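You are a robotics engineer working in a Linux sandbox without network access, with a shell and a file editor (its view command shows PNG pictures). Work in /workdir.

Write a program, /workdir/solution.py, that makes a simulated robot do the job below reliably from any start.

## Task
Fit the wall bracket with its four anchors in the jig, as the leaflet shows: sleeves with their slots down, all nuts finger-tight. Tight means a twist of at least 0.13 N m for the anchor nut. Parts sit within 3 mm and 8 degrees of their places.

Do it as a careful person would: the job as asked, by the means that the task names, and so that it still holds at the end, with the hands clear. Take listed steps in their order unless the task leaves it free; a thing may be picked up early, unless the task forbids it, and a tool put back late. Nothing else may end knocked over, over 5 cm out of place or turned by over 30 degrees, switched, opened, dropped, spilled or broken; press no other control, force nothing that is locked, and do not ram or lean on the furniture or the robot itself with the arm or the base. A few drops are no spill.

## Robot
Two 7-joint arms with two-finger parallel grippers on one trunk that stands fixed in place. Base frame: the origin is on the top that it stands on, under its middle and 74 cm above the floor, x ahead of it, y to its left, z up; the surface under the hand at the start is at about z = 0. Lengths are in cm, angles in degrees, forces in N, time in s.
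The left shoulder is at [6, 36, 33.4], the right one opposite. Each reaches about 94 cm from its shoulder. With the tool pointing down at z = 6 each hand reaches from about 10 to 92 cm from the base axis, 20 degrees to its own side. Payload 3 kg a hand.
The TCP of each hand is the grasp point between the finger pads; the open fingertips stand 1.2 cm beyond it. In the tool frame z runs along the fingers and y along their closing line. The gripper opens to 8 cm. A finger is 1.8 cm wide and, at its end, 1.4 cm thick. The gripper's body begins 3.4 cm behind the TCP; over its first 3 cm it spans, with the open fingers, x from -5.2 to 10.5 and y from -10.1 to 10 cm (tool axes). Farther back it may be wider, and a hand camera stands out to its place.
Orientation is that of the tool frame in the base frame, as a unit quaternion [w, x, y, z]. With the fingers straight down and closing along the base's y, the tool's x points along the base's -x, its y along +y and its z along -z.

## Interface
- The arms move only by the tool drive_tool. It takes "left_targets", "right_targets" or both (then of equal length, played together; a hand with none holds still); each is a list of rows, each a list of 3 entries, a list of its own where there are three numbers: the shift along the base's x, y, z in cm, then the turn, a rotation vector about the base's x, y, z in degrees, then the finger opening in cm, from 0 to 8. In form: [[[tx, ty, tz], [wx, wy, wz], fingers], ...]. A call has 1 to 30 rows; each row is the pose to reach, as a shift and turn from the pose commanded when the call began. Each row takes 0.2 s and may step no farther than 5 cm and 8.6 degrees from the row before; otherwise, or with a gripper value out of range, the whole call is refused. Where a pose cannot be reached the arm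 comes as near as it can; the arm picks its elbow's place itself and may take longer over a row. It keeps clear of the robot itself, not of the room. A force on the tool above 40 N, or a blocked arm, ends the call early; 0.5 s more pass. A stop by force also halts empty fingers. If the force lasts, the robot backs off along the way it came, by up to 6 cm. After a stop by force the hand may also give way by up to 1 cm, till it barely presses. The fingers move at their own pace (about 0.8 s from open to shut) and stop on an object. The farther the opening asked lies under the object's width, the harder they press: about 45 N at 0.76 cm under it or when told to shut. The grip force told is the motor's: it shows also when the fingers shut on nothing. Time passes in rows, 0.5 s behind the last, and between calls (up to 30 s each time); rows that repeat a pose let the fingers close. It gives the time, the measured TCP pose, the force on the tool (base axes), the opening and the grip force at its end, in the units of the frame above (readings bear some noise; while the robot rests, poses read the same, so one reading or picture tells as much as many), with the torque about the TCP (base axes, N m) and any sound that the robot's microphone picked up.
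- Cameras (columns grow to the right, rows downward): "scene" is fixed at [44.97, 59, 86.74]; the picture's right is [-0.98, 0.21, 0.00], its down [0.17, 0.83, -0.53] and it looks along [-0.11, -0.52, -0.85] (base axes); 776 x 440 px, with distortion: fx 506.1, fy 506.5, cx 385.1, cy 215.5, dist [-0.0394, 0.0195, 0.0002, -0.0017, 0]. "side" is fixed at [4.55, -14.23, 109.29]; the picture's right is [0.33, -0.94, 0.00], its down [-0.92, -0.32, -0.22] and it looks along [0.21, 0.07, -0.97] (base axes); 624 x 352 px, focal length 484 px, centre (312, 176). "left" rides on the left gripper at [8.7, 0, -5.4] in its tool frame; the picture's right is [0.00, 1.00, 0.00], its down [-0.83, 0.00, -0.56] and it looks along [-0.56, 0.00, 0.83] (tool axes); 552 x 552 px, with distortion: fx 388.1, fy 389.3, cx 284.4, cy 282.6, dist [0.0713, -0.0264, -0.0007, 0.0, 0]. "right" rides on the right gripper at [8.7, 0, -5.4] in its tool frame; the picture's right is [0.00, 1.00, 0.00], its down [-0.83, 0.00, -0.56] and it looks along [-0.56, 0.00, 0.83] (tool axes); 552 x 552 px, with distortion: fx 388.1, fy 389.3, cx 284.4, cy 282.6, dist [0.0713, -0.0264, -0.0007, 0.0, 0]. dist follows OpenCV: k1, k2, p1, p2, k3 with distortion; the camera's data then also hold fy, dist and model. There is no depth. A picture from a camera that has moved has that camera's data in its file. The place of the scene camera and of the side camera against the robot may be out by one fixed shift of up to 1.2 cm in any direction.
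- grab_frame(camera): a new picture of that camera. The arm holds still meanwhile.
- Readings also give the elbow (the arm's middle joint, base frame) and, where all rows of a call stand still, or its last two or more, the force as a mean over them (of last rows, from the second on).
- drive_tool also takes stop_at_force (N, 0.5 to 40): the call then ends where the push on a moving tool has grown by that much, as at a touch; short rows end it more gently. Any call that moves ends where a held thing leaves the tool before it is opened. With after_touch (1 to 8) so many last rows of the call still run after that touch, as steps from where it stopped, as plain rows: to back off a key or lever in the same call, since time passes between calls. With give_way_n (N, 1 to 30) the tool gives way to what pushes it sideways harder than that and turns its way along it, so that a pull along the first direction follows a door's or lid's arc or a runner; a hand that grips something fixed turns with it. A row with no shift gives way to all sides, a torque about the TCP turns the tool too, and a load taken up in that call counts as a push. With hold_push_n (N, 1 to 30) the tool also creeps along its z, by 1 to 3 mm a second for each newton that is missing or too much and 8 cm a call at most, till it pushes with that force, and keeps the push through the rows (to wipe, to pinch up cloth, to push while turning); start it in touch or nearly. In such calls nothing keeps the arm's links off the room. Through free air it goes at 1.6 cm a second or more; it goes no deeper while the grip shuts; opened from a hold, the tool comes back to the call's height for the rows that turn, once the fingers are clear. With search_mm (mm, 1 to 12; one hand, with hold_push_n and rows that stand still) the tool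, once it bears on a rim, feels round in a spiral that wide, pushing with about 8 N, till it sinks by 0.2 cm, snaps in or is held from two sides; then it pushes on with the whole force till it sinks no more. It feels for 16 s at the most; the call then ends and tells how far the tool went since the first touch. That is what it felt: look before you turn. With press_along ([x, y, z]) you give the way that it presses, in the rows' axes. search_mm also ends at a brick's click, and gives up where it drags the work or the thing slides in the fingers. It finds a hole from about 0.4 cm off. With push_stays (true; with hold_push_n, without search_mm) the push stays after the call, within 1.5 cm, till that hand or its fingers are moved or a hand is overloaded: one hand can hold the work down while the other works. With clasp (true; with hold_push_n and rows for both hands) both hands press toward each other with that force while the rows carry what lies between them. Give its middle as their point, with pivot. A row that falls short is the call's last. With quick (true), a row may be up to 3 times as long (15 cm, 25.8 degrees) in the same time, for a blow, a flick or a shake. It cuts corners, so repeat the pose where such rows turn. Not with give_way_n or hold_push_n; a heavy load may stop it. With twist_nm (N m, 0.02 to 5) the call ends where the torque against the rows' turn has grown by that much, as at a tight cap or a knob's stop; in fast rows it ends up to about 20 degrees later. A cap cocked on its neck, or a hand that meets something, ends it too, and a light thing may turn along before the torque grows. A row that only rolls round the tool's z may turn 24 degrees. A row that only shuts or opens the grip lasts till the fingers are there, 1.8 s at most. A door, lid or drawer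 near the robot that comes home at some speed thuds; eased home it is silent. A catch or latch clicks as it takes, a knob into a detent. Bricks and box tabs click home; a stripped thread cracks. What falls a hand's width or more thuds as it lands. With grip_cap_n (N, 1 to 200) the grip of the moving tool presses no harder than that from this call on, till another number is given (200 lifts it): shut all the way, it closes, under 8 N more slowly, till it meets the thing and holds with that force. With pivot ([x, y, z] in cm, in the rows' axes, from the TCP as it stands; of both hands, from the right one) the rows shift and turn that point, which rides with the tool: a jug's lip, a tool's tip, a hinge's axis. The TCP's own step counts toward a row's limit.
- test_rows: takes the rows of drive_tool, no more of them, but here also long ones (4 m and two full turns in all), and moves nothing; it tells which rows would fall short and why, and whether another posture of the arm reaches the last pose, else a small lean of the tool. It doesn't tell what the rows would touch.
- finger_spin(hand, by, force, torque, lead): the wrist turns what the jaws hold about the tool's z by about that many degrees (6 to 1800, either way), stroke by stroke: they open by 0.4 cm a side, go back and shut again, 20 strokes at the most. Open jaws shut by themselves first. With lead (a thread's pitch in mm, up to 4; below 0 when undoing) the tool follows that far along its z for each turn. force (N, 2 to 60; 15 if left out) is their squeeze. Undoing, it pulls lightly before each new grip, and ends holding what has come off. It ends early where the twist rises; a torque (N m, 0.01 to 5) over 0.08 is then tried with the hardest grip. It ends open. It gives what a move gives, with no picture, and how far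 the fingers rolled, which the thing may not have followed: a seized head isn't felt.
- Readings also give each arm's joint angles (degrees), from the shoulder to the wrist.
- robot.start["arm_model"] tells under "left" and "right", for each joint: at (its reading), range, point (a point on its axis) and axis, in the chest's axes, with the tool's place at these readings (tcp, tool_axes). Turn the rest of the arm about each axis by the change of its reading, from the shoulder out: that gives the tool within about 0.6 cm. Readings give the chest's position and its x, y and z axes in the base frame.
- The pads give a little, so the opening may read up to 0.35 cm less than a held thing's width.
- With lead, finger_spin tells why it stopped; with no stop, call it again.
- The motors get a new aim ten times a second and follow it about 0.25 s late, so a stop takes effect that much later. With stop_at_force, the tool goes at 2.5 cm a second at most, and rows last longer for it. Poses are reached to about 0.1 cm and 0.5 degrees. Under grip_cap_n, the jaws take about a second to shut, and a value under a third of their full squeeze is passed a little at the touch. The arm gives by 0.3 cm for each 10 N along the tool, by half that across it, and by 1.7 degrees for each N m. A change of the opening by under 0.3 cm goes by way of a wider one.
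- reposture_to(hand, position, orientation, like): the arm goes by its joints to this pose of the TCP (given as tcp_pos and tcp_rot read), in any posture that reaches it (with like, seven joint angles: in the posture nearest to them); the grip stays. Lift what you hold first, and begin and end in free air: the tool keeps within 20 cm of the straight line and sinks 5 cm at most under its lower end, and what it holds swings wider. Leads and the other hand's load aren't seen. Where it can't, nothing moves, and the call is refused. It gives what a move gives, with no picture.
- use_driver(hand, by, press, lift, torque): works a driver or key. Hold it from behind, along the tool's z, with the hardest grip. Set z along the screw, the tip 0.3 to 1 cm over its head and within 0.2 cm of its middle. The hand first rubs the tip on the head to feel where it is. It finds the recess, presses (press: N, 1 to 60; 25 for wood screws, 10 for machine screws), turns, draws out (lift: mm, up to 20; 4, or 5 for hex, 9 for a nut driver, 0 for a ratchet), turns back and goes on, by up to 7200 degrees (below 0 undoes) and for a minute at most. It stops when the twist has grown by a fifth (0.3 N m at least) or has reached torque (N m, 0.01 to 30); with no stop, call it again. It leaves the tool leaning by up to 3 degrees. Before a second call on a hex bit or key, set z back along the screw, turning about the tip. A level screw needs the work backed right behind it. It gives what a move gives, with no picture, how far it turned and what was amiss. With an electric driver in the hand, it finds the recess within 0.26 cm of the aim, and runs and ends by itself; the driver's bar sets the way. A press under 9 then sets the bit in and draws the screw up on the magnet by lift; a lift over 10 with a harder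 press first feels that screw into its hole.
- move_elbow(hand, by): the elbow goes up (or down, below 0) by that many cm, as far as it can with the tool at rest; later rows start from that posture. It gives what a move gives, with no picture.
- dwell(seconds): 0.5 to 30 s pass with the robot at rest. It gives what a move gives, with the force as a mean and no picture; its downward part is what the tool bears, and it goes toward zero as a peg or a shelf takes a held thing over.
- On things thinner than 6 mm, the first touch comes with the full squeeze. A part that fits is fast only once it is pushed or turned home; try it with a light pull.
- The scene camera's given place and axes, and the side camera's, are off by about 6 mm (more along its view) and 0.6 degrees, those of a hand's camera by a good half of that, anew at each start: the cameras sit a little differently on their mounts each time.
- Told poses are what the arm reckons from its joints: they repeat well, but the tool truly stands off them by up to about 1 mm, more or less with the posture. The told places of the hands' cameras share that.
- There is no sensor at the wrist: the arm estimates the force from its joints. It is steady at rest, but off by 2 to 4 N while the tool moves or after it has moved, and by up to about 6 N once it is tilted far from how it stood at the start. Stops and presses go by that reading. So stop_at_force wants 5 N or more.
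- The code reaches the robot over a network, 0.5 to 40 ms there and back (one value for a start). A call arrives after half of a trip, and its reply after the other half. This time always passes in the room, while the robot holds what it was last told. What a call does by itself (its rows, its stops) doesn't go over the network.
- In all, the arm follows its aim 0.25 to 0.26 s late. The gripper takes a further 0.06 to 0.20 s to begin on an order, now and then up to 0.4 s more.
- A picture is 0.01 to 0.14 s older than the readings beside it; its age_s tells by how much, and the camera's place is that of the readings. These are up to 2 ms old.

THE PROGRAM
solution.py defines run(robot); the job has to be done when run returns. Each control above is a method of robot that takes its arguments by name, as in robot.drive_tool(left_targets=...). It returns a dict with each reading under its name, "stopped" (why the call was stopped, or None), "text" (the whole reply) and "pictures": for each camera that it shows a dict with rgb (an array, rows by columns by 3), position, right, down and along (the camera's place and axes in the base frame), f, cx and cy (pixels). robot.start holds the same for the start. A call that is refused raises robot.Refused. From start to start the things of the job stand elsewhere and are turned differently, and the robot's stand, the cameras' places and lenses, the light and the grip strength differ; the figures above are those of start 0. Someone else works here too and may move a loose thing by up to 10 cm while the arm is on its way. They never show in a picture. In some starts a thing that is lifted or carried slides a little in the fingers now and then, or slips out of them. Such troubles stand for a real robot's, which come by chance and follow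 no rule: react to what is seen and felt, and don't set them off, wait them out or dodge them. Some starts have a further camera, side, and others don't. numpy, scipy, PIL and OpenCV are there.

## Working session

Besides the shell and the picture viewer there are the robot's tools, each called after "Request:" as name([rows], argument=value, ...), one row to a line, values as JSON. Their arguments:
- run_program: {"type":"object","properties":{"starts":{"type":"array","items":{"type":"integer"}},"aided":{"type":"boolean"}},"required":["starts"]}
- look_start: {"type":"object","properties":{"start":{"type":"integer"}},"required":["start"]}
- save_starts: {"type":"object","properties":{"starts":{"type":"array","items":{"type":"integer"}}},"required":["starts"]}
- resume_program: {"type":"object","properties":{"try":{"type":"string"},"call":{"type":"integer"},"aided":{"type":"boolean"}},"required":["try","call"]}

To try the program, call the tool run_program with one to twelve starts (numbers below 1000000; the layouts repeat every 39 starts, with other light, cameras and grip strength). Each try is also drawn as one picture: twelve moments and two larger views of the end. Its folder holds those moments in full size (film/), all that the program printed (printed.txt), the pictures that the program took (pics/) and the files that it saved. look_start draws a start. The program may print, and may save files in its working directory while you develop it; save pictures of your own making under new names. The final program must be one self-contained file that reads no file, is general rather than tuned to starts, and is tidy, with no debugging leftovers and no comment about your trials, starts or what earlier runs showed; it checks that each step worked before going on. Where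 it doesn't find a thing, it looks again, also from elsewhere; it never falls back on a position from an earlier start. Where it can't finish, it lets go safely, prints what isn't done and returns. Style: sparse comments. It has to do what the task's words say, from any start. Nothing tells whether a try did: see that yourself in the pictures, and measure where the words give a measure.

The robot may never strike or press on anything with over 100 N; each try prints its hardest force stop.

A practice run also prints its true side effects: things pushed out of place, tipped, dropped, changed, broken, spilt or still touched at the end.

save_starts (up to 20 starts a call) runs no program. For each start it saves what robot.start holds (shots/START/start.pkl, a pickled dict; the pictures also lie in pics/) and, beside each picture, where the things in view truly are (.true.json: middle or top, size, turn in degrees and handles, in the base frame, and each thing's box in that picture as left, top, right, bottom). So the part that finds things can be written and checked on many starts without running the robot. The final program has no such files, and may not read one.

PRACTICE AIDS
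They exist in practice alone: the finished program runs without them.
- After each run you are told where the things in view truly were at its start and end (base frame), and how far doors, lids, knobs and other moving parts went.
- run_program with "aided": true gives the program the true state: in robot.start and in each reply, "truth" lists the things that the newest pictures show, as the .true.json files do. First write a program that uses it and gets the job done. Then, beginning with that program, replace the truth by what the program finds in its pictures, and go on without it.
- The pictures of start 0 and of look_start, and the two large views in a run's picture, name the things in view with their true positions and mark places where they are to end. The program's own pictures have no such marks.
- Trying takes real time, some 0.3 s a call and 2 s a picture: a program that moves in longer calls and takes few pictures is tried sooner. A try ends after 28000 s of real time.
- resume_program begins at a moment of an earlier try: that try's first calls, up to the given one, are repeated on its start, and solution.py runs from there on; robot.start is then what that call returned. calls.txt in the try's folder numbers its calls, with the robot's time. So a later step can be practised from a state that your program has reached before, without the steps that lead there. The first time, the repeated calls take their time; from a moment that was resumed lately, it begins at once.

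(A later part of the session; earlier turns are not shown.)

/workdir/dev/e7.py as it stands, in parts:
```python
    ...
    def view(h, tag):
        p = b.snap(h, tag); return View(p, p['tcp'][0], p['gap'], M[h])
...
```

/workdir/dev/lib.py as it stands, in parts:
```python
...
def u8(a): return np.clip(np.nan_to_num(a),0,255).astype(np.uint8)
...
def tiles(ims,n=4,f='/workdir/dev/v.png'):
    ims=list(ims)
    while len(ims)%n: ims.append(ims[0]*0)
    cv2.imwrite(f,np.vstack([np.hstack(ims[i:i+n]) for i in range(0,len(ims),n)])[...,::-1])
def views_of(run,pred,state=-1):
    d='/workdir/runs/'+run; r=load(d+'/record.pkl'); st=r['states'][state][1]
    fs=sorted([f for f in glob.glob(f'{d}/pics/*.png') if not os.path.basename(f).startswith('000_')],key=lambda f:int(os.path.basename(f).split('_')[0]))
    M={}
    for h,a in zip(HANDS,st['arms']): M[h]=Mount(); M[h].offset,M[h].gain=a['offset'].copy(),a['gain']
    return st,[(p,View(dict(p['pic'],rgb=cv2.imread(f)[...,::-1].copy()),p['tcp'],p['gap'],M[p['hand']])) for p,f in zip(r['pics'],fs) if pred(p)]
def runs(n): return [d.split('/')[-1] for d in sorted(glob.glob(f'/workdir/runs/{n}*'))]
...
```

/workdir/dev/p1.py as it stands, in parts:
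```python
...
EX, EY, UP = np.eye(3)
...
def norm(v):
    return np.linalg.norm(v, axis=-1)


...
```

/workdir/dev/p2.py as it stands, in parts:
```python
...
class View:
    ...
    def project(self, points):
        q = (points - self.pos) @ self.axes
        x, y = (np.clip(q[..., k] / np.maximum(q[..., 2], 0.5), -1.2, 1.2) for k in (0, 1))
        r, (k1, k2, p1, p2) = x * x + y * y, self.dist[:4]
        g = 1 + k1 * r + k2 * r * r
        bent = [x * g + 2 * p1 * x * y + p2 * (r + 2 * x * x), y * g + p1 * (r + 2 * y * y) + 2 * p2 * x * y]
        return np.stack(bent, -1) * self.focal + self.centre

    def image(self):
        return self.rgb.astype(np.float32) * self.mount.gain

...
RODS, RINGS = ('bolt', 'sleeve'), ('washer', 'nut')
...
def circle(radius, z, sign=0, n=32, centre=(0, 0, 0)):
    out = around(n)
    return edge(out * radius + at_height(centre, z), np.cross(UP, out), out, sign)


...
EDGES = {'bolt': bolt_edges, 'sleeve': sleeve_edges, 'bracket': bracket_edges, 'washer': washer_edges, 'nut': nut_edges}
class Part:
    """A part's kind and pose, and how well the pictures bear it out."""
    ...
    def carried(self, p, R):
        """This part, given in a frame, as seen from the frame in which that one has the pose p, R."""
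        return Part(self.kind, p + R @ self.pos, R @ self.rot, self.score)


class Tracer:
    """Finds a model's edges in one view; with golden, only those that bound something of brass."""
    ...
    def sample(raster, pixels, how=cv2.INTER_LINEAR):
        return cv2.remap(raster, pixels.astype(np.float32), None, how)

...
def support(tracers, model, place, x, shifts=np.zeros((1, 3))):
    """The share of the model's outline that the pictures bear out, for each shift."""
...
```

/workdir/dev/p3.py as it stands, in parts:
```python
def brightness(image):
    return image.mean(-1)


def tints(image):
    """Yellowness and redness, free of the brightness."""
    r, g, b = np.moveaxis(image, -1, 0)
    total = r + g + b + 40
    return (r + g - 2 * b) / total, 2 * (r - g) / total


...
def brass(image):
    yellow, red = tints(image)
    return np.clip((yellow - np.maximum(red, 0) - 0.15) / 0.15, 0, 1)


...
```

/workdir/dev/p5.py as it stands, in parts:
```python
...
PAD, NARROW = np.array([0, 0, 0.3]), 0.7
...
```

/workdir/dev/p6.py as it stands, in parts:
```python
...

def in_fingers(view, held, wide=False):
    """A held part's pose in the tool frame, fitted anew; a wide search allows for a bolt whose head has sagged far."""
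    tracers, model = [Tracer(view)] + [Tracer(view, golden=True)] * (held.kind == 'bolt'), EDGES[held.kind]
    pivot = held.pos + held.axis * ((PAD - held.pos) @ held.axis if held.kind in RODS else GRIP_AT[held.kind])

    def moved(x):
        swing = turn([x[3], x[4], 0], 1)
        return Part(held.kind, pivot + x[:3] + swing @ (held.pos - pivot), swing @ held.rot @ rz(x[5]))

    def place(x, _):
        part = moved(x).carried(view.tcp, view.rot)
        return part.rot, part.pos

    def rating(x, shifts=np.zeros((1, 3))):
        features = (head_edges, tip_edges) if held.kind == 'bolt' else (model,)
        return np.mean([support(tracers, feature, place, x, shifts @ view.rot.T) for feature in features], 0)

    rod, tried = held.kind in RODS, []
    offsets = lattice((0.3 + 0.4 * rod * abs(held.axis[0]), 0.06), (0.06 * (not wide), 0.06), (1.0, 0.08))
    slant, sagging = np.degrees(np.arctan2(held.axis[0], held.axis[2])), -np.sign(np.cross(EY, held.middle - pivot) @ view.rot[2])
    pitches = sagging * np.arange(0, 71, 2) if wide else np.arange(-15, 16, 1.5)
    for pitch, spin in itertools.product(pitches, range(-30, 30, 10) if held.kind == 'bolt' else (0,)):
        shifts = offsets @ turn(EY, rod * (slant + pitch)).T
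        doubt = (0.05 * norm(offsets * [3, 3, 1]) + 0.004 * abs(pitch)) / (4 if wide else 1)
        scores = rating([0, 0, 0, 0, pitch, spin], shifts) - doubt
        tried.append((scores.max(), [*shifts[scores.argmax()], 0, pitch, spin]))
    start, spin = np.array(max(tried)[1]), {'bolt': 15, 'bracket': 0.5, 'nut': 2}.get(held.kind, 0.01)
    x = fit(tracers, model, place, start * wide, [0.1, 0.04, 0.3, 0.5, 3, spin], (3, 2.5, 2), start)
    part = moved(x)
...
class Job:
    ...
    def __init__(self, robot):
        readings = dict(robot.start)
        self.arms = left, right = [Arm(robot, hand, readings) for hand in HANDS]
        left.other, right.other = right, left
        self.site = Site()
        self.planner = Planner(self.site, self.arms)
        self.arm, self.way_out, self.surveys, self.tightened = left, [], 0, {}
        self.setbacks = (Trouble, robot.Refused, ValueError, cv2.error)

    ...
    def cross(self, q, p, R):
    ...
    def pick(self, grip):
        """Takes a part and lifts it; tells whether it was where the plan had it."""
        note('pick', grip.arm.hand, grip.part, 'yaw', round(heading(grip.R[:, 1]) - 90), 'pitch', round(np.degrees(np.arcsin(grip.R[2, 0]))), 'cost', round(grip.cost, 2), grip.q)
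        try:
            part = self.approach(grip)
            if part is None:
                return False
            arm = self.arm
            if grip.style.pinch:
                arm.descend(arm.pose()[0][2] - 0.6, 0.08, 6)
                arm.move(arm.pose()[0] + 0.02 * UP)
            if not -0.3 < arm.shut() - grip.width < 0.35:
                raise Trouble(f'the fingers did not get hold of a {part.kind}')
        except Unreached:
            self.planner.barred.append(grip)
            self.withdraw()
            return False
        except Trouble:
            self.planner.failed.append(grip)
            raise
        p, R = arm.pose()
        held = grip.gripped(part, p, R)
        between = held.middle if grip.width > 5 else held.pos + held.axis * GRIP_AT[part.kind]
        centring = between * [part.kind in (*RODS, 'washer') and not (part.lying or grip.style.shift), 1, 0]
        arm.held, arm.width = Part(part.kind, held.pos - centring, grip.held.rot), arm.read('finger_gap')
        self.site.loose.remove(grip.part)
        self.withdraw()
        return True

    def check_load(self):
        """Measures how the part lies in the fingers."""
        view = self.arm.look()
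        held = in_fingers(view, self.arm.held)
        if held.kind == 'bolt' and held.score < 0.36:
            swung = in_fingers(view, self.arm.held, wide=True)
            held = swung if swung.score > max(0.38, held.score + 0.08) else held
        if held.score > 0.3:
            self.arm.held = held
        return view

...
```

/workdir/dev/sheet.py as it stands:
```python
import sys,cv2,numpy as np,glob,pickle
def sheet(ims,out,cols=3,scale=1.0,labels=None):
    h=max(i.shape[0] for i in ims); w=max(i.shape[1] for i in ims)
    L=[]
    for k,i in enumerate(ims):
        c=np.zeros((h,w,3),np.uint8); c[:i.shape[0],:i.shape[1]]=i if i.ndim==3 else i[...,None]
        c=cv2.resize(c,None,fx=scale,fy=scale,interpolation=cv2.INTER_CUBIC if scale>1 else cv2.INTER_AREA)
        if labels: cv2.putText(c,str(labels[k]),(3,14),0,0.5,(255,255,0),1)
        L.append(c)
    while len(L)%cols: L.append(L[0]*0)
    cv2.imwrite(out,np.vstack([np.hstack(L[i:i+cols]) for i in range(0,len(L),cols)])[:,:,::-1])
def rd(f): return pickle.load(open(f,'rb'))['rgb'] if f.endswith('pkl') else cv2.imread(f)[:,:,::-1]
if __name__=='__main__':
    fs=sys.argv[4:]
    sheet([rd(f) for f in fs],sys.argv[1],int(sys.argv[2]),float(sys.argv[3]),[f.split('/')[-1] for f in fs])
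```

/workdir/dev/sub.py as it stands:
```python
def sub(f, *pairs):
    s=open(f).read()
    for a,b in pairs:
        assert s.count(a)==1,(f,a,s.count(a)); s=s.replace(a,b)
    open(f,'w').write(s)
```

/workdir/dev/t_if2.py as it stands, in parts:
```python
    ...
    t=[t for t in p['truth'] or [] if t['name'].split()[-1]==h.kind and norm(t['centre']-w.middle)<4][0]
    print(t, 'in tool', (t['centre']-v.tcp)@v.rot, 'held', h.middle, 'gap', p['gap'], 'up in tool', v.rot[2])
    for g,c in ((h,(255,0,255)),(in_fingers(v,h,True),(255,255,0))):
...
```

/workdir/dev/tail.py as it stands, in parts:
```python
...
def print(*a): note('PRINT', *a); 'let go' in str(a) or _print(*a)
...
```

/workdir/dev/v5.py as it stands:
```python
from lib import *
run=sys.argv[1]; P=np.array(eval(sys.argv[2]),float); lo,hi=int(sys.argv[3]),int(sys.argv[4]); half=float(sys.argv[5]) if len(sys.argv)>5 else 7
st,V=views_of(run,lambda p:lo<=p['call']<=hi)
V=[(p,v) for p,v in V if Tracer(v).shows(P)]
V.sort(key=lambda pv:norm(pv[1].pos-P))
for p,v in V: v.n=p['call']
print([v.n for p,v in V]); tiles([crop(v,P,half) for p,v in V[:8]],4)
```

```bash
cd /workdir/dev; cat > t_if4.py <<'E'
from lib import *
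import lib
lib.VERBOSE=False
for run in sys.argv[1:]:
  for r in runs(run):
    if not os.path.exists(f'../runs/{r}/record.pkl'): continue
    st,V=views_of(r,lambda p:p['held'] and p['held'][0]=='bolt' and 'check_load' in p['by'])
    for p,v in V:
        h=Part(*p['held']); w=h.carried(v.tcp,v.rot)
        a=in_fingers(v,h)
        if a.score>=.36: continue
        b=in_fingers(v,h,True)
        t=[t for t in p['truth'] or [] if t['name'].split()[-1]=='bolt' and norm(t['centre']-w.middle)<6 and t['centre'][2]>8]
        def br(g):
            g=g.carried(v.tcp,v.rot); px=v.project(g.pos+.45*g.axis+np.outer([-.7,0,.7],v.rot[:,1])); return tints(Tracer.sample(cv2.GaussianBlur(v.image(),(0,0),2),px[None]))[0][0]
        e=lambda g: norm(g.carried(v.tcp,v.rot).middle-t[0]['centre']) if t else -1
        print(r[:3],r[-3:],p['call'],'narrow %.2f err %.2f'%(a.score,e(a)),br(a),'wide %.2f err %.2f'%(b.score,e(b)),br(b),'TAKE'*int(b.score>max(.38,a.score+.08)),flush=True)
E
(timeout 280 python3 t_if4.py 024 > a.txt 2>&1 & timeout 280 python3 t_if4.py 025 026 > b.txt 2>&1; wait); cat a.txt b.txt
```

```text
024 431 570 narrow 0.26 err 0.30 [0. 0. 0.] wide 0.17 err 0.28 [0. 0. 0.] 
024 432 463 narrow 0.36 err 0.09 [0.27 0.26 0.29] wide 0.37 err 0.08 [0.27 0.26 0.29] 
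024 432 550 narrow 0.24 err 3.71 [-0.05  0.16 -0.05] wide 0.47 err 0.07 [0.35 0.32 0.32] TAKE
024 432 555 narrow 0.17 err 3.10 [-0.05 -0.05 -0.05] wide 0.37 err 0.05 [0.36 0.33 0.3 ] 
024 432 561 narrow 0.24 err 3.45 [-0.05  0.19 -0.05] wide 0.26 err 3.68 [-0.05  0.12 -0.05] 
024 432 566 narrow 0.29 err 3.52 [-0.04  0.15 -0.05] wide 0.34 err 0.07 [0.35 0.33 0.31] 
024 432 574 narrow 0.22 err 2.90 [-0.04 -0.04 -0.05] wide 0.30 err 3.60 [-0.04  0.12 -0.05] 
024 432 582 narrow 0.30 err 3.43 [-0.05  0.18 -0.05] wide 0.24 err 2.62 [-0.19 -0.32 -0.3 ] 
024 432 591 narrow 0.27 err 3.25 [-0.04  0.12 -0.05] wide 0.44 err 0.31 [0.36 0.33 0.28] TAKE
024 444 332 narrow 0.16 err 0.24 [0. 0. 0.] wide 0.06 err 2.86 [0.33 0.34 0.31] 
024 444 337 narrow 0.16 err 0.32 [0. 0. 0.] wide 0.19 err 0.25 [0. 0. 0.] 
024 444 345 narrow 0.16 err 0.27 [0. 0. 0.] wide 0.20 err 0.25 [0. 0. 0.] 
024 444 353 narrow 0.16 err 0.28 [0. 0. 0.] wide 0.19 err 0.24 [0. 0. 0.] 
024 444 360 narrow 0.25 err 1.18 [0.16 0.37 0.06] wide 0.18 err 0.37 [0. 0. 0.] 
024 444 368 narrow 0.26 err 1.14 [0.17 0.37 0.06] wide 0.19 err 0.37 [0. 0. 0.] 
024 444 376 narrow 0.15 err 0.28 [0. 0. 0.] wide 0.17 err 0.32 [0. 0. 0.] 
024 449 111 narrow 0.29 err 0.22 [0.37 0.36 0.32] wide 0.17 err 0.77 [0.36 0.35 0.3 ] 
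025 509 345 narrow 0.12 err 0.37 [0.09 0.33 0.11] wide 0.21 err 0.15 [0.13 0.33 0.02] 
025 514 239 narrow 0.29 err 0.21 [0. 0. 0.] wide 0.18 err 1.61 [0.23 0.33 0.26] 
025 519 225 narrow 0.30 err 0.09 [0. 0. 0.] wide 0.09 err 3.39 [0.31 0.32 0.32] 
025 533 324 narrow 0.35 err 0.12 [0.34 0.34 0.22] wide 0.32 err 0.07 [0.34 0.34 0.19] 
025 538 304 narrow 0.12 err 0.10 [0.27 0.35 0.4 ] wide 0.44 err 0.75 [0.14 0.18 0.19] TAKE
025 538 321 narrow 0.33 err 0.16 [0.34 0.33 0.34] wide 0.28 err 0.96 [0.32 0.26 0.12] 
025 543 396 narrow 0.29 err 0.14 [0. 0. 0.] wide 0.29 err 0.24 [0. 0. 0.] 
025 543 413 narrow 0.24 err 0.36 [0. 0. 0.] wide -0.07 err 1.01 [0.33 0.33 0.28] 
025 543 495 narrow 0.27 err 0.13 [0. 0. 0.] wide 0.27 err 0.07 [0. 0. 0.] 
025 543 509 narrow 0.25 err 0.31 [0. 0. 0.] wide -0.07 err 1.18 [0.33 0.33 0.29] 
025 543 523 narrow 0.25 err 0.37 [0. 0. 0.] wide -0.09 err 1.03 [0.33 0.33 0.28] 
025 543 537 narrow 0.26 err 0.18 [0. 0. 0.] wide -0.08 err 1.33 [0.33 0.33 0.28] 
025 543 551 narrow 0.25 err 0.21 [0. 0. 0.] wide -0.07 err 1.04 [0.33 0.33 0.27] 
025 543 630 narrow 0.25 err 0.10 [0.15 0.5  0.06] wide 0.25 err 0.09 [0.16 0.5  0.06] 
```

```bash
cd /workdir/dev; python3 - <<'E'
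from sub import sub
sub('p6.py',("""    def rating(x, shifts=np.zeros((1, 3))):
        features = (head_edges, tip_edges) if held.kind == 'bolt' else (model,)
        return np.mean([support(tracers, feature, place, x, shifts @ view.rot.T) for feature in features], 0)
""","""    def rating(x, shifts=np.zeros((1, 3))):
        shifts = shifts @ view.rot.T
        if held.kind != 'bolt':
            return support(tracers, model, place, x, shifts)
        R, t = place(x, view)
        head = Tracer.sample(tracers[0].smooth, view.project(t + 0.45 * R[:, 2] + np.outer([-0.6, 0.6], view.rot[:, 1]) + shifts[:, None]))
        foreign = (brightness(head) > 0) & (brass(head) < 0.1)
        return np.mean([support(tracers, feature, place, x, shifts) for feature in (head_edges, tip_edges)], 0) - 0.2 * foreign.mean(1)
"""),
("swung.score > max(0.38, held.score + 0.08)","swung.score > max(0.33, held.score + 0.08)"))
E
sed -i 's/max(.38,/max(.33,/' t_if4.py
(timeout 400 python3 t_if4.py 024 > a.txt 2>&1 & timeout 400 python3 t_if4.py 026 025_start538 025_start509 025_start533 > b.txt 2>&1; wait); cat a.txt b.txt
```

```text
024 431 570 narrow 0.26 err 0.30 [0. 0. 0.] wide 0.17 err 0.28 [0. 0. 0.] 
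024 431 612 narrow 0.28 err 0.12 [0.26 0.35 0.34] wide 0.32 err 0.10 [0.27 0.35 0.34] 
024 431 618 narrow 0.31 err 0.13 [0.26 0.35 0.34] wide 0.39 err 0.35 [0.3  0.35 0.33] TAKE
024 432 463 narrow 0.36 err 0.09 [0.27 0.26 0.29] wide 0.37 err 0.08 [0.27 0.26 0.29] 
024 432 550 narrow 0.04 err 3.71 [-0.05  0.16 -0.05] wide 0.47 err 0.07 [0.35 0.32 0.32] TAKE
024 432 555 narrow -0.03 err 3.10 [-0.05 -0.05 -0.05] wide 0.37 err 0.05 [0.36 0.33 0.3 ] TAKE
024 432 561 narrow 0.04 err 3.45 [-0.05  0.19 -0.05] wide 0.06 err 6.69 [0. 0. 0.] 
024 432 566 narrow 0.09 err 3.52 [-0.04  0.15 -0.05] wide 0.34 err 0.07 [0.35 0.33 0.31] TAKE
024 432 574 narrow 0.02 err 2.90 [-0.04 -0.04 -0.05] wide 0.10 err 3.60 [-0.04  0.12 -0.05] 
024 432 582 narrow 0.10 err 3.43 [-0.05  0.18 -0.05] wide 0.06 err 6.61 [0. 0. 0.] 
024 432 591 narrow 0.07 err 3.25 [-0.04  0.12 -0.05] wide 0.44 err 0.31 [0.36 0.33 0.28] TAKE
024 444 332 narrow 0.16 err 0.24 [0. 0. 0.] wide 0.06 err 2.86 [0.33 0.34 0.31] 
024 444 337 narrow 0.16 err 0.32 [0. 0. 0.] wide 0.19 err 0.25 [0. 0. 0.] 
024 444 345 narrow 0.16 err 0.27 [0. 0. 0.] wide 0.20 err 0.25 [0. 0. 0.] 
024 444 353 narrow 0.16 err 0.28 [0. 0. 0.] wide 0.19 err 0.24 [0. 0. 0.] 
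024 444 360 narrow 0.25 err 1.18 [0.16 0.37 0.06] wide 0.18 err 0.37 [0. 0. 0.] 
024 444 368 narrow 0.26 err 1.14 [0.17 0.37 0.06] wide 0.19 err 0.37 [0. 0. 0.] 
024 444 376 narrow 0.15 err 0.28 [0. 0. 0.] wide 0.17 err 0.32 [0. 0. 0.] 
024 449 111 narrow 0.29 err 0.22 [0.37 0.36 0.32] wide 0.17 err 0.77 [0.36 0.35 0.3 ] 
024 449 285 narrow 0.34 err 0.13 [0. 0. 0.] wide 0.26 err 0.86 [0.16 0.34 0.21] 
024 449 307 narrow 0.30 err 0.17 [0.14 0.35 0.34] wide 0.38 err 0.15 [0.15 0.35 0.34] 
024 461 111 narrow 0.33 err 0.12 [0.3  0.43 0.3 ] wide 0.33 err 0.13 [0.3  0.43 0.3 ] 
026 553 183 narrow 0.22 err 0.10 [0.24 0.22 0.1 ] wide 0.32 err 0.47 [0.25 0.22 0.1 ] 
026 553 465 narrow 0.20 err 0.04 [0.34 0.27 0.19] wide 0.29 err 0.55 [0.34 0.24 0.23] 
026 553 732 narrow 0.36 err 0.12 [0.36 0.32 0.2 ] wide 0.30 err 0.14 [0.36 0.32 0.25] 
026 553 754 narrow 0.27 err 0.09 [0.14 0.35 0.34] wide 0.30 err 2.50 [0.35 0.35 0.15] 
026 553 762 narrow 0.35 err 1.76 [0.25 0.37 0.29] wide 0.36 err 3.86 [0.35 0.36 0.34] 
026 553 917 narrow 0.21 err 0.13 [0.22 0.34 0.34] wide 0.29 err 0.27 [0.29 0.35 0.33] 
026 553 919 narrow 0.21 err 4.10 [-0.03  0.32 -0.03] wide 0.27 err 2.57 [0.24 0.38 0.08] 
026 553 1042 narrow 0.19 err 0.19 [0.31 0.34 0.3 ] wide 0.20 err 0.12 [0.31 0.34 0.3 ] 
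026 553 1064 narrow 0.29 err 0.11 [0.13 0.35 0.35] wide 0.28 err 0.74 [0.25 0.37 0.28] 
026 567 314 narrow 0.35 err 0.25 [0. 0. 0.] wide 0.35 err 0.37 [0. 0. 0.] 
026 571 336 narrow 0.23 err 0.38 [0. 0. 0.] wide 0.22 err 0.34 [0. 0. 0.] 
025 538 304 narrow 0.12 err 0.10 [0.27 0.35 0.4 ] wide 0.39 err 0.62 [0.21 0.24 0.26] TAKE
025 538 321 narrow 0.33 err 0.16 [0.34 0.33 0.34] wide 0.29 err 0.94 [0.32 0.26 0.12] 
025 509 345 narrow 0.12 err 0.37 [0.09 0.33 0.11] wide 0.21 err 0.15 [0.13 0.33 0.02] 
025 509 394 narrow 0.32 err 0.09 [0.33 0.33 0.24] wide 0.30 err 2.93 [0.35 0.34 0.3 ] 
```

```bash
cd /workdir/dev; python3 - <<'E'
from sub import sub
sub('p6.py',("(brightness(head) > 0) & (brass(head) < 0.1)","(brightness(head) > 0) & (tints(head)[0] < 0.06)"),
("""    part = moved(x)
    part.score = rating(x)[0]
""","""    x = x if rating(x)[0] > rating(start)[0] - 0.12 else start
    part = moved(x)
    part.score = rating(x)[0]
"""))
E
(timeout 400 python3 t_if4.py 024 > a.txt 2>&1 & timeout 400 python3 t_if4.py 026 025_start538 025_start509 025_start533 > b.txt 2>&1; wait); cat a.txt b.txt | cut -c1-120
```

```text
024 431 570 narrow 0.26 err 0.30 [0. 0. 0.] wide 0.17 err 0.28 [0. 0. 0.] 
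024 432 463 narrow 0.36 err 0.09 [0.27 0.26 0.29] wide 0.37 err 0.08 [0.27 0.26 0.29] 
024 432 550 narrow 0.04 err 3.71 [-0.05  0.16 -0.05] wide 0.47 err 0.07 [0.35 0.32 0.32] TAKE
024 432 555 narrow -0.03 err 3.10 [-0.05 -0.05 -0.05] wide 0.37 err 0.05 [0.36 0.33 0.3 ] TAKE
024 432 561 narrow 0.04 err 3.45 [-0.05  0.19 -0.05] wide 0.06 err 6.69 [0. 0. 0.] 
024 432 566 narrow 0.09 err 3.52 [-0.04  0.15 -0.05] wide 0.34 err 0.07 [0.35 0.33 0.31] TAKE
024 432 574 narrow 0.02 err 2.90 [-0.04 -0.04 -0.05] wide 0.08 err 5.58 [-0.04  0.21  0.14] 
024 432 582 narrow 0.10 err 3.43 [-0.05  0.18 -0.05] wide 0.20 err 5.52 [0.24 0.26 0.25] 
024 432 591 narrow 0.07 err 3.25 [-0.04  0.12 -0.05] wide 0.44 err 0.31 [0.36 0.33 0.28] TAKE
024 444 332 narrow 0.16 err 0.24 [0. 0. 0.] wide 0.06 err 2.86 [0.33 0.34 0.31] 
024 444 337 narrow 0.16 err 0.32 [0. 0. 0.] wide 0.19 err 0.25 [0. 0. 0.] 
024 444 345 narrow 0.16 err 0.27 [0. 0. 0.] wide 0.20 err 0.25 [0. 0. 0.] 
024 444 353 narrow 0.16 err 0.28 [0. 0. 0.] wide 0.19 err 0.24 [0. 0. 0.] 
024 444 360 narrow 0.25 err 1.18 [0.16 0.37 0.06] wide 0.18 err 0.37 [0. 0. 0.] 
024 444 368 narrow 0.26 err 1.14 [0.17 0.37 0.06] wide 0.19 err 0.37 [0. 0. 0.] 
024 444 376 narrow 0.15 err 0.28 [0. 0. 0.] wide 0.17 err 0.32 [0. 0. 0.] 
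024 449 111 narrow 0.29 err 0.22 [0.37 0.36 0.32] wide 0.17 err 0.77 [0.36 0.35 0.3 ] 
024 449 285 narrow 0.34 err 0.13 [0. 0. 0.] wide 0.26 err 0.86 [0.16 0.34 0.21] 
026 553 183 narrow 0.32 err 0.10 [0.24 0.22 0.1 ] wide 0.32 err 0.32 [0.22 0.22 0.09] 
026 553 465 narrow 0.20 err 0.04 [0.34 0.27 0.19] wide 0.40 err 1.35 [0.24 0.23 0.17] TAKE
026 553 732 narrow 0.36 err 0.12 [0.36 0.32 0.2 ] wide 0.30 err 0.14 [0.36 0.32 0.25] 
026 553 754 narrow 0.18 err 0.11 [0.09 0.35 0.34] wide 0.30 err 2.50 [0.35 0.35 0.15] 
026 553 762 narrow 0.35 err 1.76 [0.25 0.37 0.29] wide 0.36 err 3.86 [0.35 0.36 0.34] 
026 553 917 narrow 0.23 err 0.21 [0.25 0.34 0.33] wide 0.29 err 0.27 [0.29 0.35 0.33] 
026 553 919 narrow 0.21 err 4.10 [-0.03  0.32 -0.03] wide 0.27 err 2.57 [0.24 0.38 0.08] 
026 553 1064 narrow 0.18 err 0.14 [0.06 0.35 0.35] wide 0.28 err 0.74 [0.25 0.37 0.28] 
026 567 314 narrow 0.35 err 0.25 [0. 0. 0.] wide 0.35 err 0.37 [0. 0. 0.] 
026 571 336 narrow 0.23 err 0.38 [0. 0. 0.] wide 0.22 err 0.34 [0. 0. 0.] 
025 538 321 narrow 0.33 err 0.16 [0.34 0.33 0.34] wide 0.28 err 0.96 [0.32 0.26 0.12] 
```

```bash
cd /workdir/dev; sed -i 's/0.2 \* foreign.mean(1)/0.2 * foreign.all(1)/' p6.py; cat > t_if3.py <<'E'
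from lib import *
import lib
ims=[]
for a in sys.argv[1:]:
    run,call=a.split(':')
    st,V=views_of(run,lambda p:p['call']==int(call))
    p,v=V[0]; h=Part(*p['held']); im=u8(v.image()*1.2).copy(); print(p['call'], 'gap',p['gap'],'up in tool',v.rot[2], h.axis, [t for t in p['truth'] if 'bolt' in t['name'] and t['centre'][2]>8][:1])
    for g,c in ((in_fingers(v,h),(255,0,255)),(in_fingers(v,h,True),(255,255,0))):
        w=g.carried(v.tcp,v.rot)
        e=EDGES[h.kind]((v.pos-w.pos)@w.rot); px=v.project(e[:,:3]@w.rot.T+w.pos)
        for q in px: cv2.circle(im,(int(q[0]),int(q[1])),1,c,-1)
    cv2.putText(im,a,(5,18),0,.6,(255,255,0),2); ims+= [im]
tiles(ims,3)
E
python3 t_if3.py 026_start553:465 026_start553:762 026_start553:919 024_start432:561 024_start432:574 024_start432:582 | cut -c1-250
```

```text
465 gap 1.08 up in tool [ 0.91 -0.   -0.42] [ 0.91 -0.   -0.42] [{'name': 'anchor bolt', 'centre': [21.9, 37.0, 17.6], 'size': [1.9, 2.2, 9.4], 'yaw': -84.0, 'tilt': 0, 'foot_top_z': [12.9, 22.3]}]
  in fingers bolt [-0.    0.02  0.08  0.04 -0.02 -2.  ] 0.2 grid [-0.14 -0.06  0.34  0.   13.5  10.  ] 0.39
  in fingers bolt [ 0.79 -0.01 -0.68  0.04 -7.79  4.42] 0.4 grid [ 0.8   0.   -0.68  0.   -8.    0.  ] 0.4
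762 gap 1.12 up in tool [-0.76 -0.   -0.65] [-0.76 -0.   -0.65] [{'name': 'anchor bolt', 'centre': [23.8, 8.3, 16.9], 'size': [1.9, 2.2, 9.4], 'yaw': 149.0, 'tilt': 2, 'foot_top_z': [12.1, 21.6]}]
  in fingers bolt [ -0.23   0.    -0.78  -0.05 -14.38  -2.23] 0.35 grid [-0.76  0.   -0.51  0.   -9.    0.  ] 0.24
  in fingers bolt [ -0.4    0.01  -0.51   0.06 -47.73  25.72] 0.36 grid [ -0.38   0.    -0.55   0.   -48.    20.  ] 0.31
919 gap 1.08 up in tool [-0.77 -0.   -0.64] [-0.89  0.    0.45] [{'name': 'anchor bolt', 'centre': [23.8, 8.2, 17.6], 'size': [1.9, 2.2, 9.4], 'yaw': -90.0, 'tilt': 0, 'foot_top_z': [13.0, 22.3]}]
  in fingers bolt [  0.95   0.04  -0.04   0.31 -10.97  19.37] 0.37 grid [  0.99   0.06  -0.03   0.   -10.5   20.  ] 0.34
  in fingers bolt [  0.9    0.01  -0.03   0.   -10.4   -9.2 ] 0.33 grid [  0.91   0.    -0.02   0.   -10.   -10.  ] 0.39
561 gap 1.05 up in tool [-0.93  0.   -0.37] [-0.93 -0.   -0.37] [{'name': 'anchor bolt', 'centre': [28.7, 15.5, 18.6], 'size': [1.9, 2.2, 9.4], 'yaw': -101.0, 'tilt': 41, 'foot_top_z': [14.4, 22.8]}]
  in fingers bolt [  0.22   0.07   0.03  -0.31   8.07 -27.94] 0.04 grid [  0.25   0.06  -0.01   0.     9.   -30.  ] 0.02
  in fingers bolt [ 0.87 -0.01 -0.6   0.03 34.38 10.23] 0.22 grid [ 0.85  0.   -0.61  0.   34.   10.  ] 0.17
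574 gap 1.05 up in tool [-0.93  0.   -0.37] [-0.93 -0.   -0.37] [{'name': 'anchor bolt', 'centre': [28.8, 15.3, 18.6], 'size': [1.9, 2.2, 9.4], 'yaw': -101.0, 'tilt': 40, 'foot_top_z': [14.3, 22.9]}]
  in fingers bolt [  0.15   0.06   0.05  -0.29   1.76 -30.15] 0.02 grid [  0.17   0.06  -0.     0.     1.5  -30.  ] 0.03
  in fingers bolt [ 0.83  0.02 -0.56 -0.03 34.01 11.08] 0.18 grid [ 0.85  0.   -0.61  0.   34.   10.  ] 0.18
582 gap 1.05 up in tool [-0.93  0.   -0.37] [-0.93 -0.   -0.37] [{'name': 'anchor bolt', 'centre': [28.7, 15.4, 18.5], 'size': [1.9, 2.2, 9.4], 'yaw': -101.0, 'tilt': 39, 'foot_top_z': [14.2, 22.8]}]
  in fingers bolt [  0.19   0.07   0.02  -0.07  10.55 -28.36] 0.1 grid [  0.16   0.06   0.04   0.     9.   -30.  ] 0.04
  in fingers bolt [ 0.84  0.   -0.57 -0.02 33.98 -3.26] 0.18 grid [ 0.85  0.   -0.61  0.   34.    0.  ] 0.16
```

View /workdir/dev/v.png

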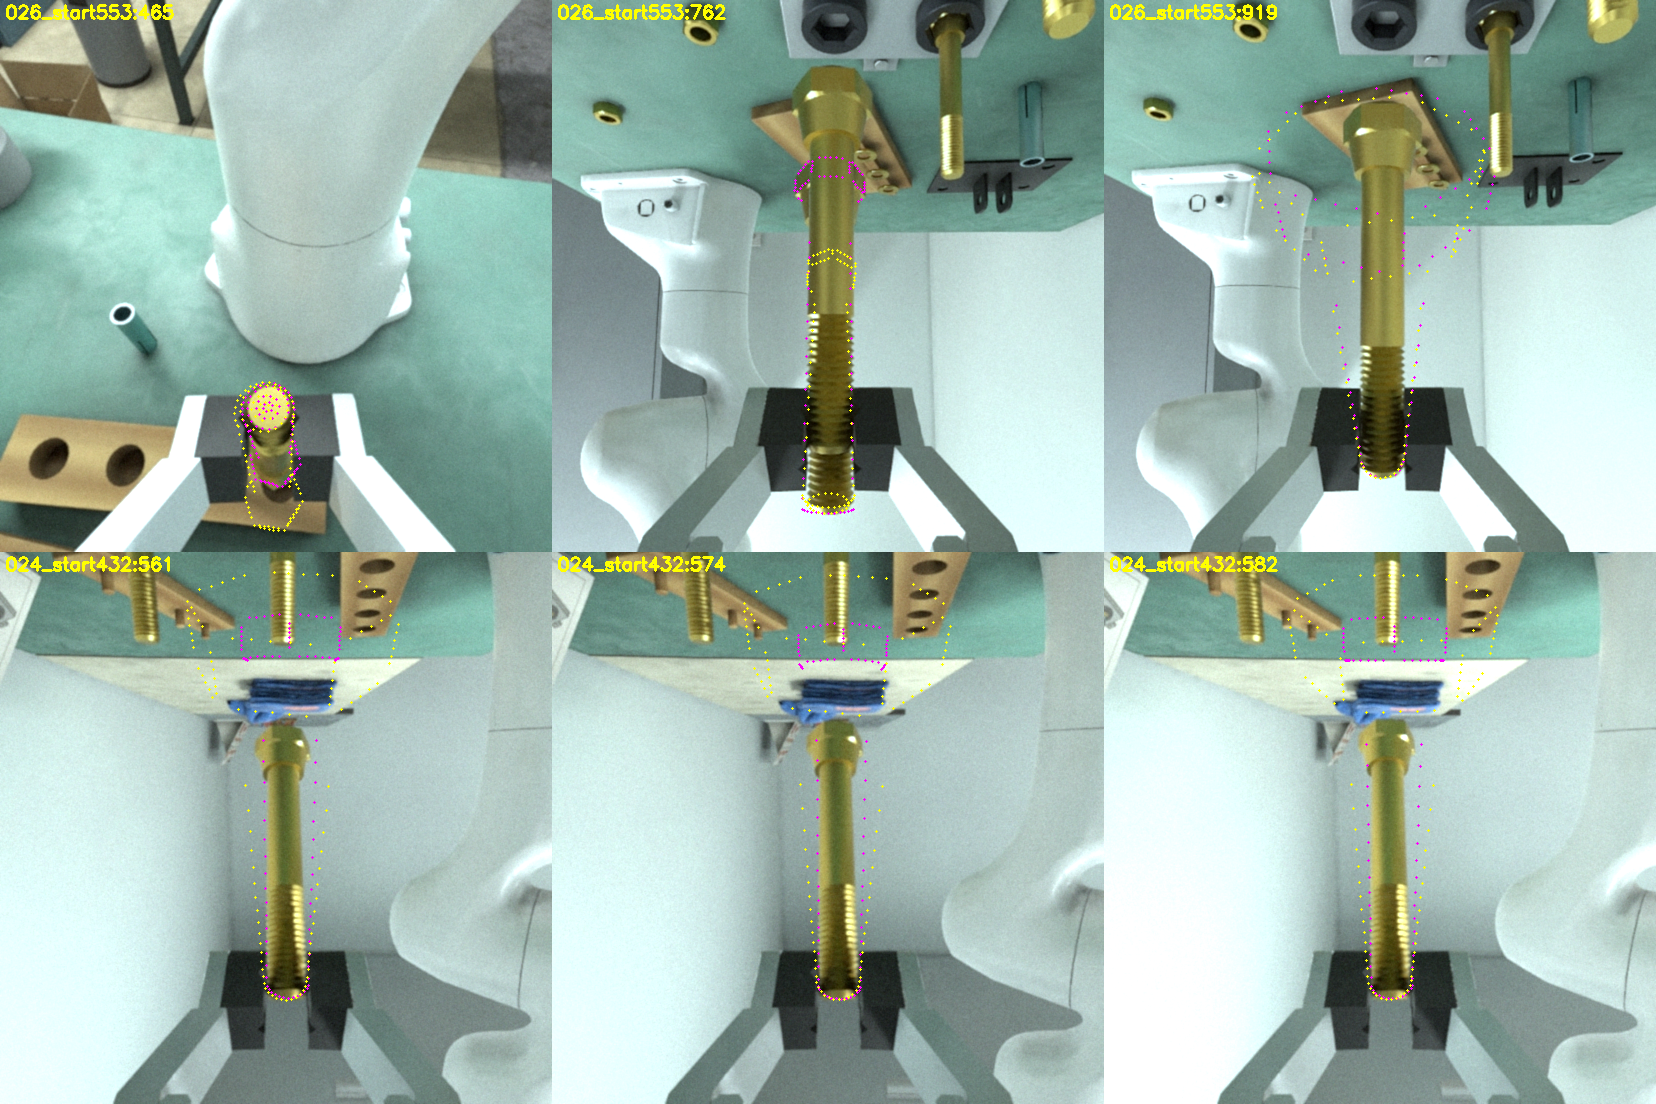

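```bash
cd /workdir/dev; python3 - <<'E'
from sub import sub
sub('p6.py',("def in_fingers(view, held, wide=False):\n    \"\"\"A held part's pose in the tool frame, fitted anew; a wide search allows for a bolt whose head has sagged far.\"\"\"",
 "def in_fingers(view, held, sagging=0):\n    \"\"\"A held part's pose in the tool frame, fitted anew; sagging is the way in which a bolt may have swung far about the tool's y.\"\"\""),
("    rod, tried = held.kind in RODS, []\n","    rod, wide, tried = held.kind in RODS, bool(sagging), []\n"),
("    slant, sagging = np.degrees(np.arctan2(held.axis[0], held.axis[2])), -np.sign(np.cross(EY, held.middle - pivot) @ view.rot[2])\n",
 "    slant = np.degrees(np.arctan2(held.axis[0], held.axis[2]))\n"),
("""        if held.kind == 'bolt' and held.score < 0.36:
            swung = in_fingers(view, self.arm.held, wide=True)
""","""        if self.sagging and held.score < 0.36:
            swung = in_fingers(view, self.arm.held, self.sagging)
"""),
("        self.site.loose.remove(grip.part)\n","        self.sagging = -np.sign(np.cross(EY, held.middle - PAD) @ R[2]) * (part.kind == 'bolt' and part.lying)\n        self.site.loose.remove(grip.part)\n"),
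("self.arm, self.way_out, self.surveys, self.tightened = left, [], 0, {}","self.arm, self.way_out, self.surveys, self.sagging, self.tightened = left, [], 0, 0, {}"))
E
cat > t_if4.py <<'E'
from lib import *
import lib
lib.VERBOSE=False
for run in sys.argv[1:]:
  for r in runs(run):
    if not os.path.exists(f'../runs/{r}/record.pkl'): continue
    st,V=views_of(r,lambda p:p['held'] and p['held'][0]=='bolt' and 'check_load' in p['by'] or 'approach' in p['by'] and p['call']<900)
    for p,v in V:
        if 'approach' in p['by']: R=v.rot; first=None; continue
        h=Part(*p['held']); w=h.carried(v.tcp,v.rot); first=first or h
        sag=-np.sign(np.cross(EY,first.middle-PAD)@R[2])*first.carried(0*UP,R).lying
        a=in_fingers(v,h)
        t=[t for t in p['truth'] or [] if t['name'].split()[-1]=='bolt' and norm(t['centre']-w.middle)<6 and t['centre'][2]>8]
        e=lambda g: norm(g.carried(v.tcp,v.rot).middle-t[0]['centre']) if t else -1
        b=in_fingers(v,h,sag) if sag and a.score<.36 else a
        take=b.score>max(.33,a.score+.08); c=b if take else a if a.score>.3 else h
        if e(c)>.3 or take: print(r[:3],r[-3:],p['call'],'sag',sag,'prior %.2f narrow %.2f err %.2f'%(e(h),a.score,e(a)),'wide %.2f err %.2f'%(b.score,e(b)),'TAKE'*int(take),'final %.2f'%e(c),flush=True)
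E
(timeout 500 python3 t_if4.py 024 > a.txt 2>&1 & timeout 500 python3 t_if4.py 026 025 > b.txt 2>&1; wait); cat a.txt b.txt | cut -c1-120
```

```text
024 432 550 sag -1.0 prior 3.06 narrow 0.04 err 3.71 wide 0.47 err 0.07 TAKE final 0.07
024 432 555 sag -1.0 prior 2.94 narrow -0.03 err 3.10 wide 0.37 err 0.05 TAKE final 0.05
024 432 561 sag -1.0 prior 2.83 narrow 0.04 err 3.45 wide 0.34 err 0.20 TAKE final 0.20
024 432 566 sag -1.0 prior 2.79 narrow 0.09 err 3.52 wide 0.34 err 0.07 TAKE final 0.07
024 432 574 sag -1.0 prior 2.72 narrow 0.02 err 2.90 wide 0.36 err 0.07 TAKE final 0.07
024 432 582 sag -1.0 prior 2.68 narrow 0.10 err 3.43 wide 0.40 err 0.03 TAKE final 0.03
024 432 591 sag -1.0 prior 2.57 narrow 0.07 err 3.25 wide 0.44 err 0.31 TAKE final 0.31
024 444 360 sag 1.0 prior 0.23 narrow 0.25 err 1.18 wide 0.36 err 3.18 TAKE final 3.18
024 444 368 sag 1.0 prior 0.23 narrow 0.26 err 1.14 wide 0.36 err 3.14 TAKE final 3.14
024 444 376 sag 1.0 prior 0.29 narrow 0.15 err 0.28 wide 0.37 err 3.09 TAKE final 3.09
026 553 762 sag -1.0 prior 0.85 narrow 0.35 err 1.76 wide 0.36 err 3.86  final 1.76
026 553 919 sag -1.0 prior 4.08 narrow 0.37 err 3.76 wide 0.37 err 3.76  final 3.76
026 553 1042 sag -1.0 prior 0.34 narrow 0.42 err 0.39 wide 0.42 err 0.39  final 0.39
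026 576 284 sag -1.0 prior 0.39 narrow 0.38 err 0.37 wide 0.38 err 0.37  final 0.37
025 509 345 sag -1.0 prior 0.36 narrow 0.12 err 0.37 wide 0.21 err 0.15  final 0.36
025 514 404 sag 1.0 prior 0.31 narrow 0.37 err 1.05 wide 0.37 err 1.05  final 1.05
```

```bash
cd /workdir/dev; sed -i 's/swung.score > max(0.33, held.score + 0.08)/swung.score > max(0.33, 0.28 + 0.62 * held.score)/' p6.py; cat cs.py mkcases.py; grep -n "CHECKPOINT" ../runs/026_start567/log.txt | tail -7; python3 v5.py 026_start567 "(25.4,-14.3,0.9)" 1130 1215 4
```

```text
from lib import *
import lib
lib.VERBOSE=False
def case(c):
    st,V=views_of(c['run'],lambda p:p['call'] in c['far']+c['close'],c['state'])
    far=[v for p,v in V if p['call'] in c['far']]; close=[v for p,v in V if p['call'] in c['close']]
    jig=st['jig']; fitted=[Part(*p) for p in st['fitted'].values()]
    S=Survey(far,[-4,jig[1]-63],[66,jig[1]+63],jig,BASES,next((p for p in fitted if p.kind=='bracket'),None))
    return S,fitted,close
def nearest(c,part):
    T=[t for t in c['truth'] if NAME[t['name']]==part.kind]
    if not T: return 99,None
    t=min(T,key=lambda t:norm(t['centre']-part.middle)); return norm(t['centre']-part.middle),t
from lib import *
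C=[]
for run in sum((runs(n) for n in sys.argv[2:]),[]):
    r=load(f'/workdir/runs/{run}/record.pkl')
    groups=[]
    for i,p in enumerate(r['pics']):
        if 'survey' in p['by'] or 'views_around' in p['by']:
            close='views_around' in p['by']
            if not groups or groups[-1][-1][0]!=i-1 or (not close and groups[-1][-1][1]): groups.append([])
            groups[-1].append((i,close))
    seen=set()
    for g in groups:
        call=r['pics'][g[-1][0]]['call']
        nxt=[k for k,(_,s) in enumerate(r['states']) if s['calls']>=call]
        if not nxt: continue
        st=r['states'][nxt[0]][1]
        T=[]
        for i,_ in g:
            for t in r['pics'][i]['truth'] or []:
                if t['name'] in NAME and not any(o['name']==t['name'] and norm(np.subtract(o['centre'],t['centre']))<.3 for o in T): T.append(t)
        C.append(dict(run=run,state=nxt[0],far=[r['pics'][i]['call'] for i,c in g if not c],close=[r['pics'][i]['call'] for i,c in g if c],truth=T))
        print(len(C)-1,run,C[-1]['far'][0],len(C[-1]['far']),len(C[-1]['close']),len(st['fitted']),len(T),[(t['name'].split()[-1],t['centre'],t['tilt']) for t in T if t['tilt']>5])
pickle.dump(C,open(sys.argv[1],'wb'))
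1634:CHECKPOINT 40 advance washer call 1106 clock 1542.7
1699:CHECKPOINT 41 advance washer call 1151 clock 1594.1
1754:CHECKPOINT 42 advance washer call 1190 clock 1645.3
1809:CHECKPOINT 43 advance washer call 1229 clock 1697.7
1864:CHECKPOINT 44 advance washer call 1268 clock 1748.9
1919:CHECKPOINT 45 advance washer call 1307 clock 1800.6
1922:CHECKPOINT 46 end call 1307 clock 1800.6
[1158, 1156, 1193, 1197, 1147, 1169, 1171, 1145, 1149, 1130, 1143, 1167, 1165, 1186, 1206, 1184]
```

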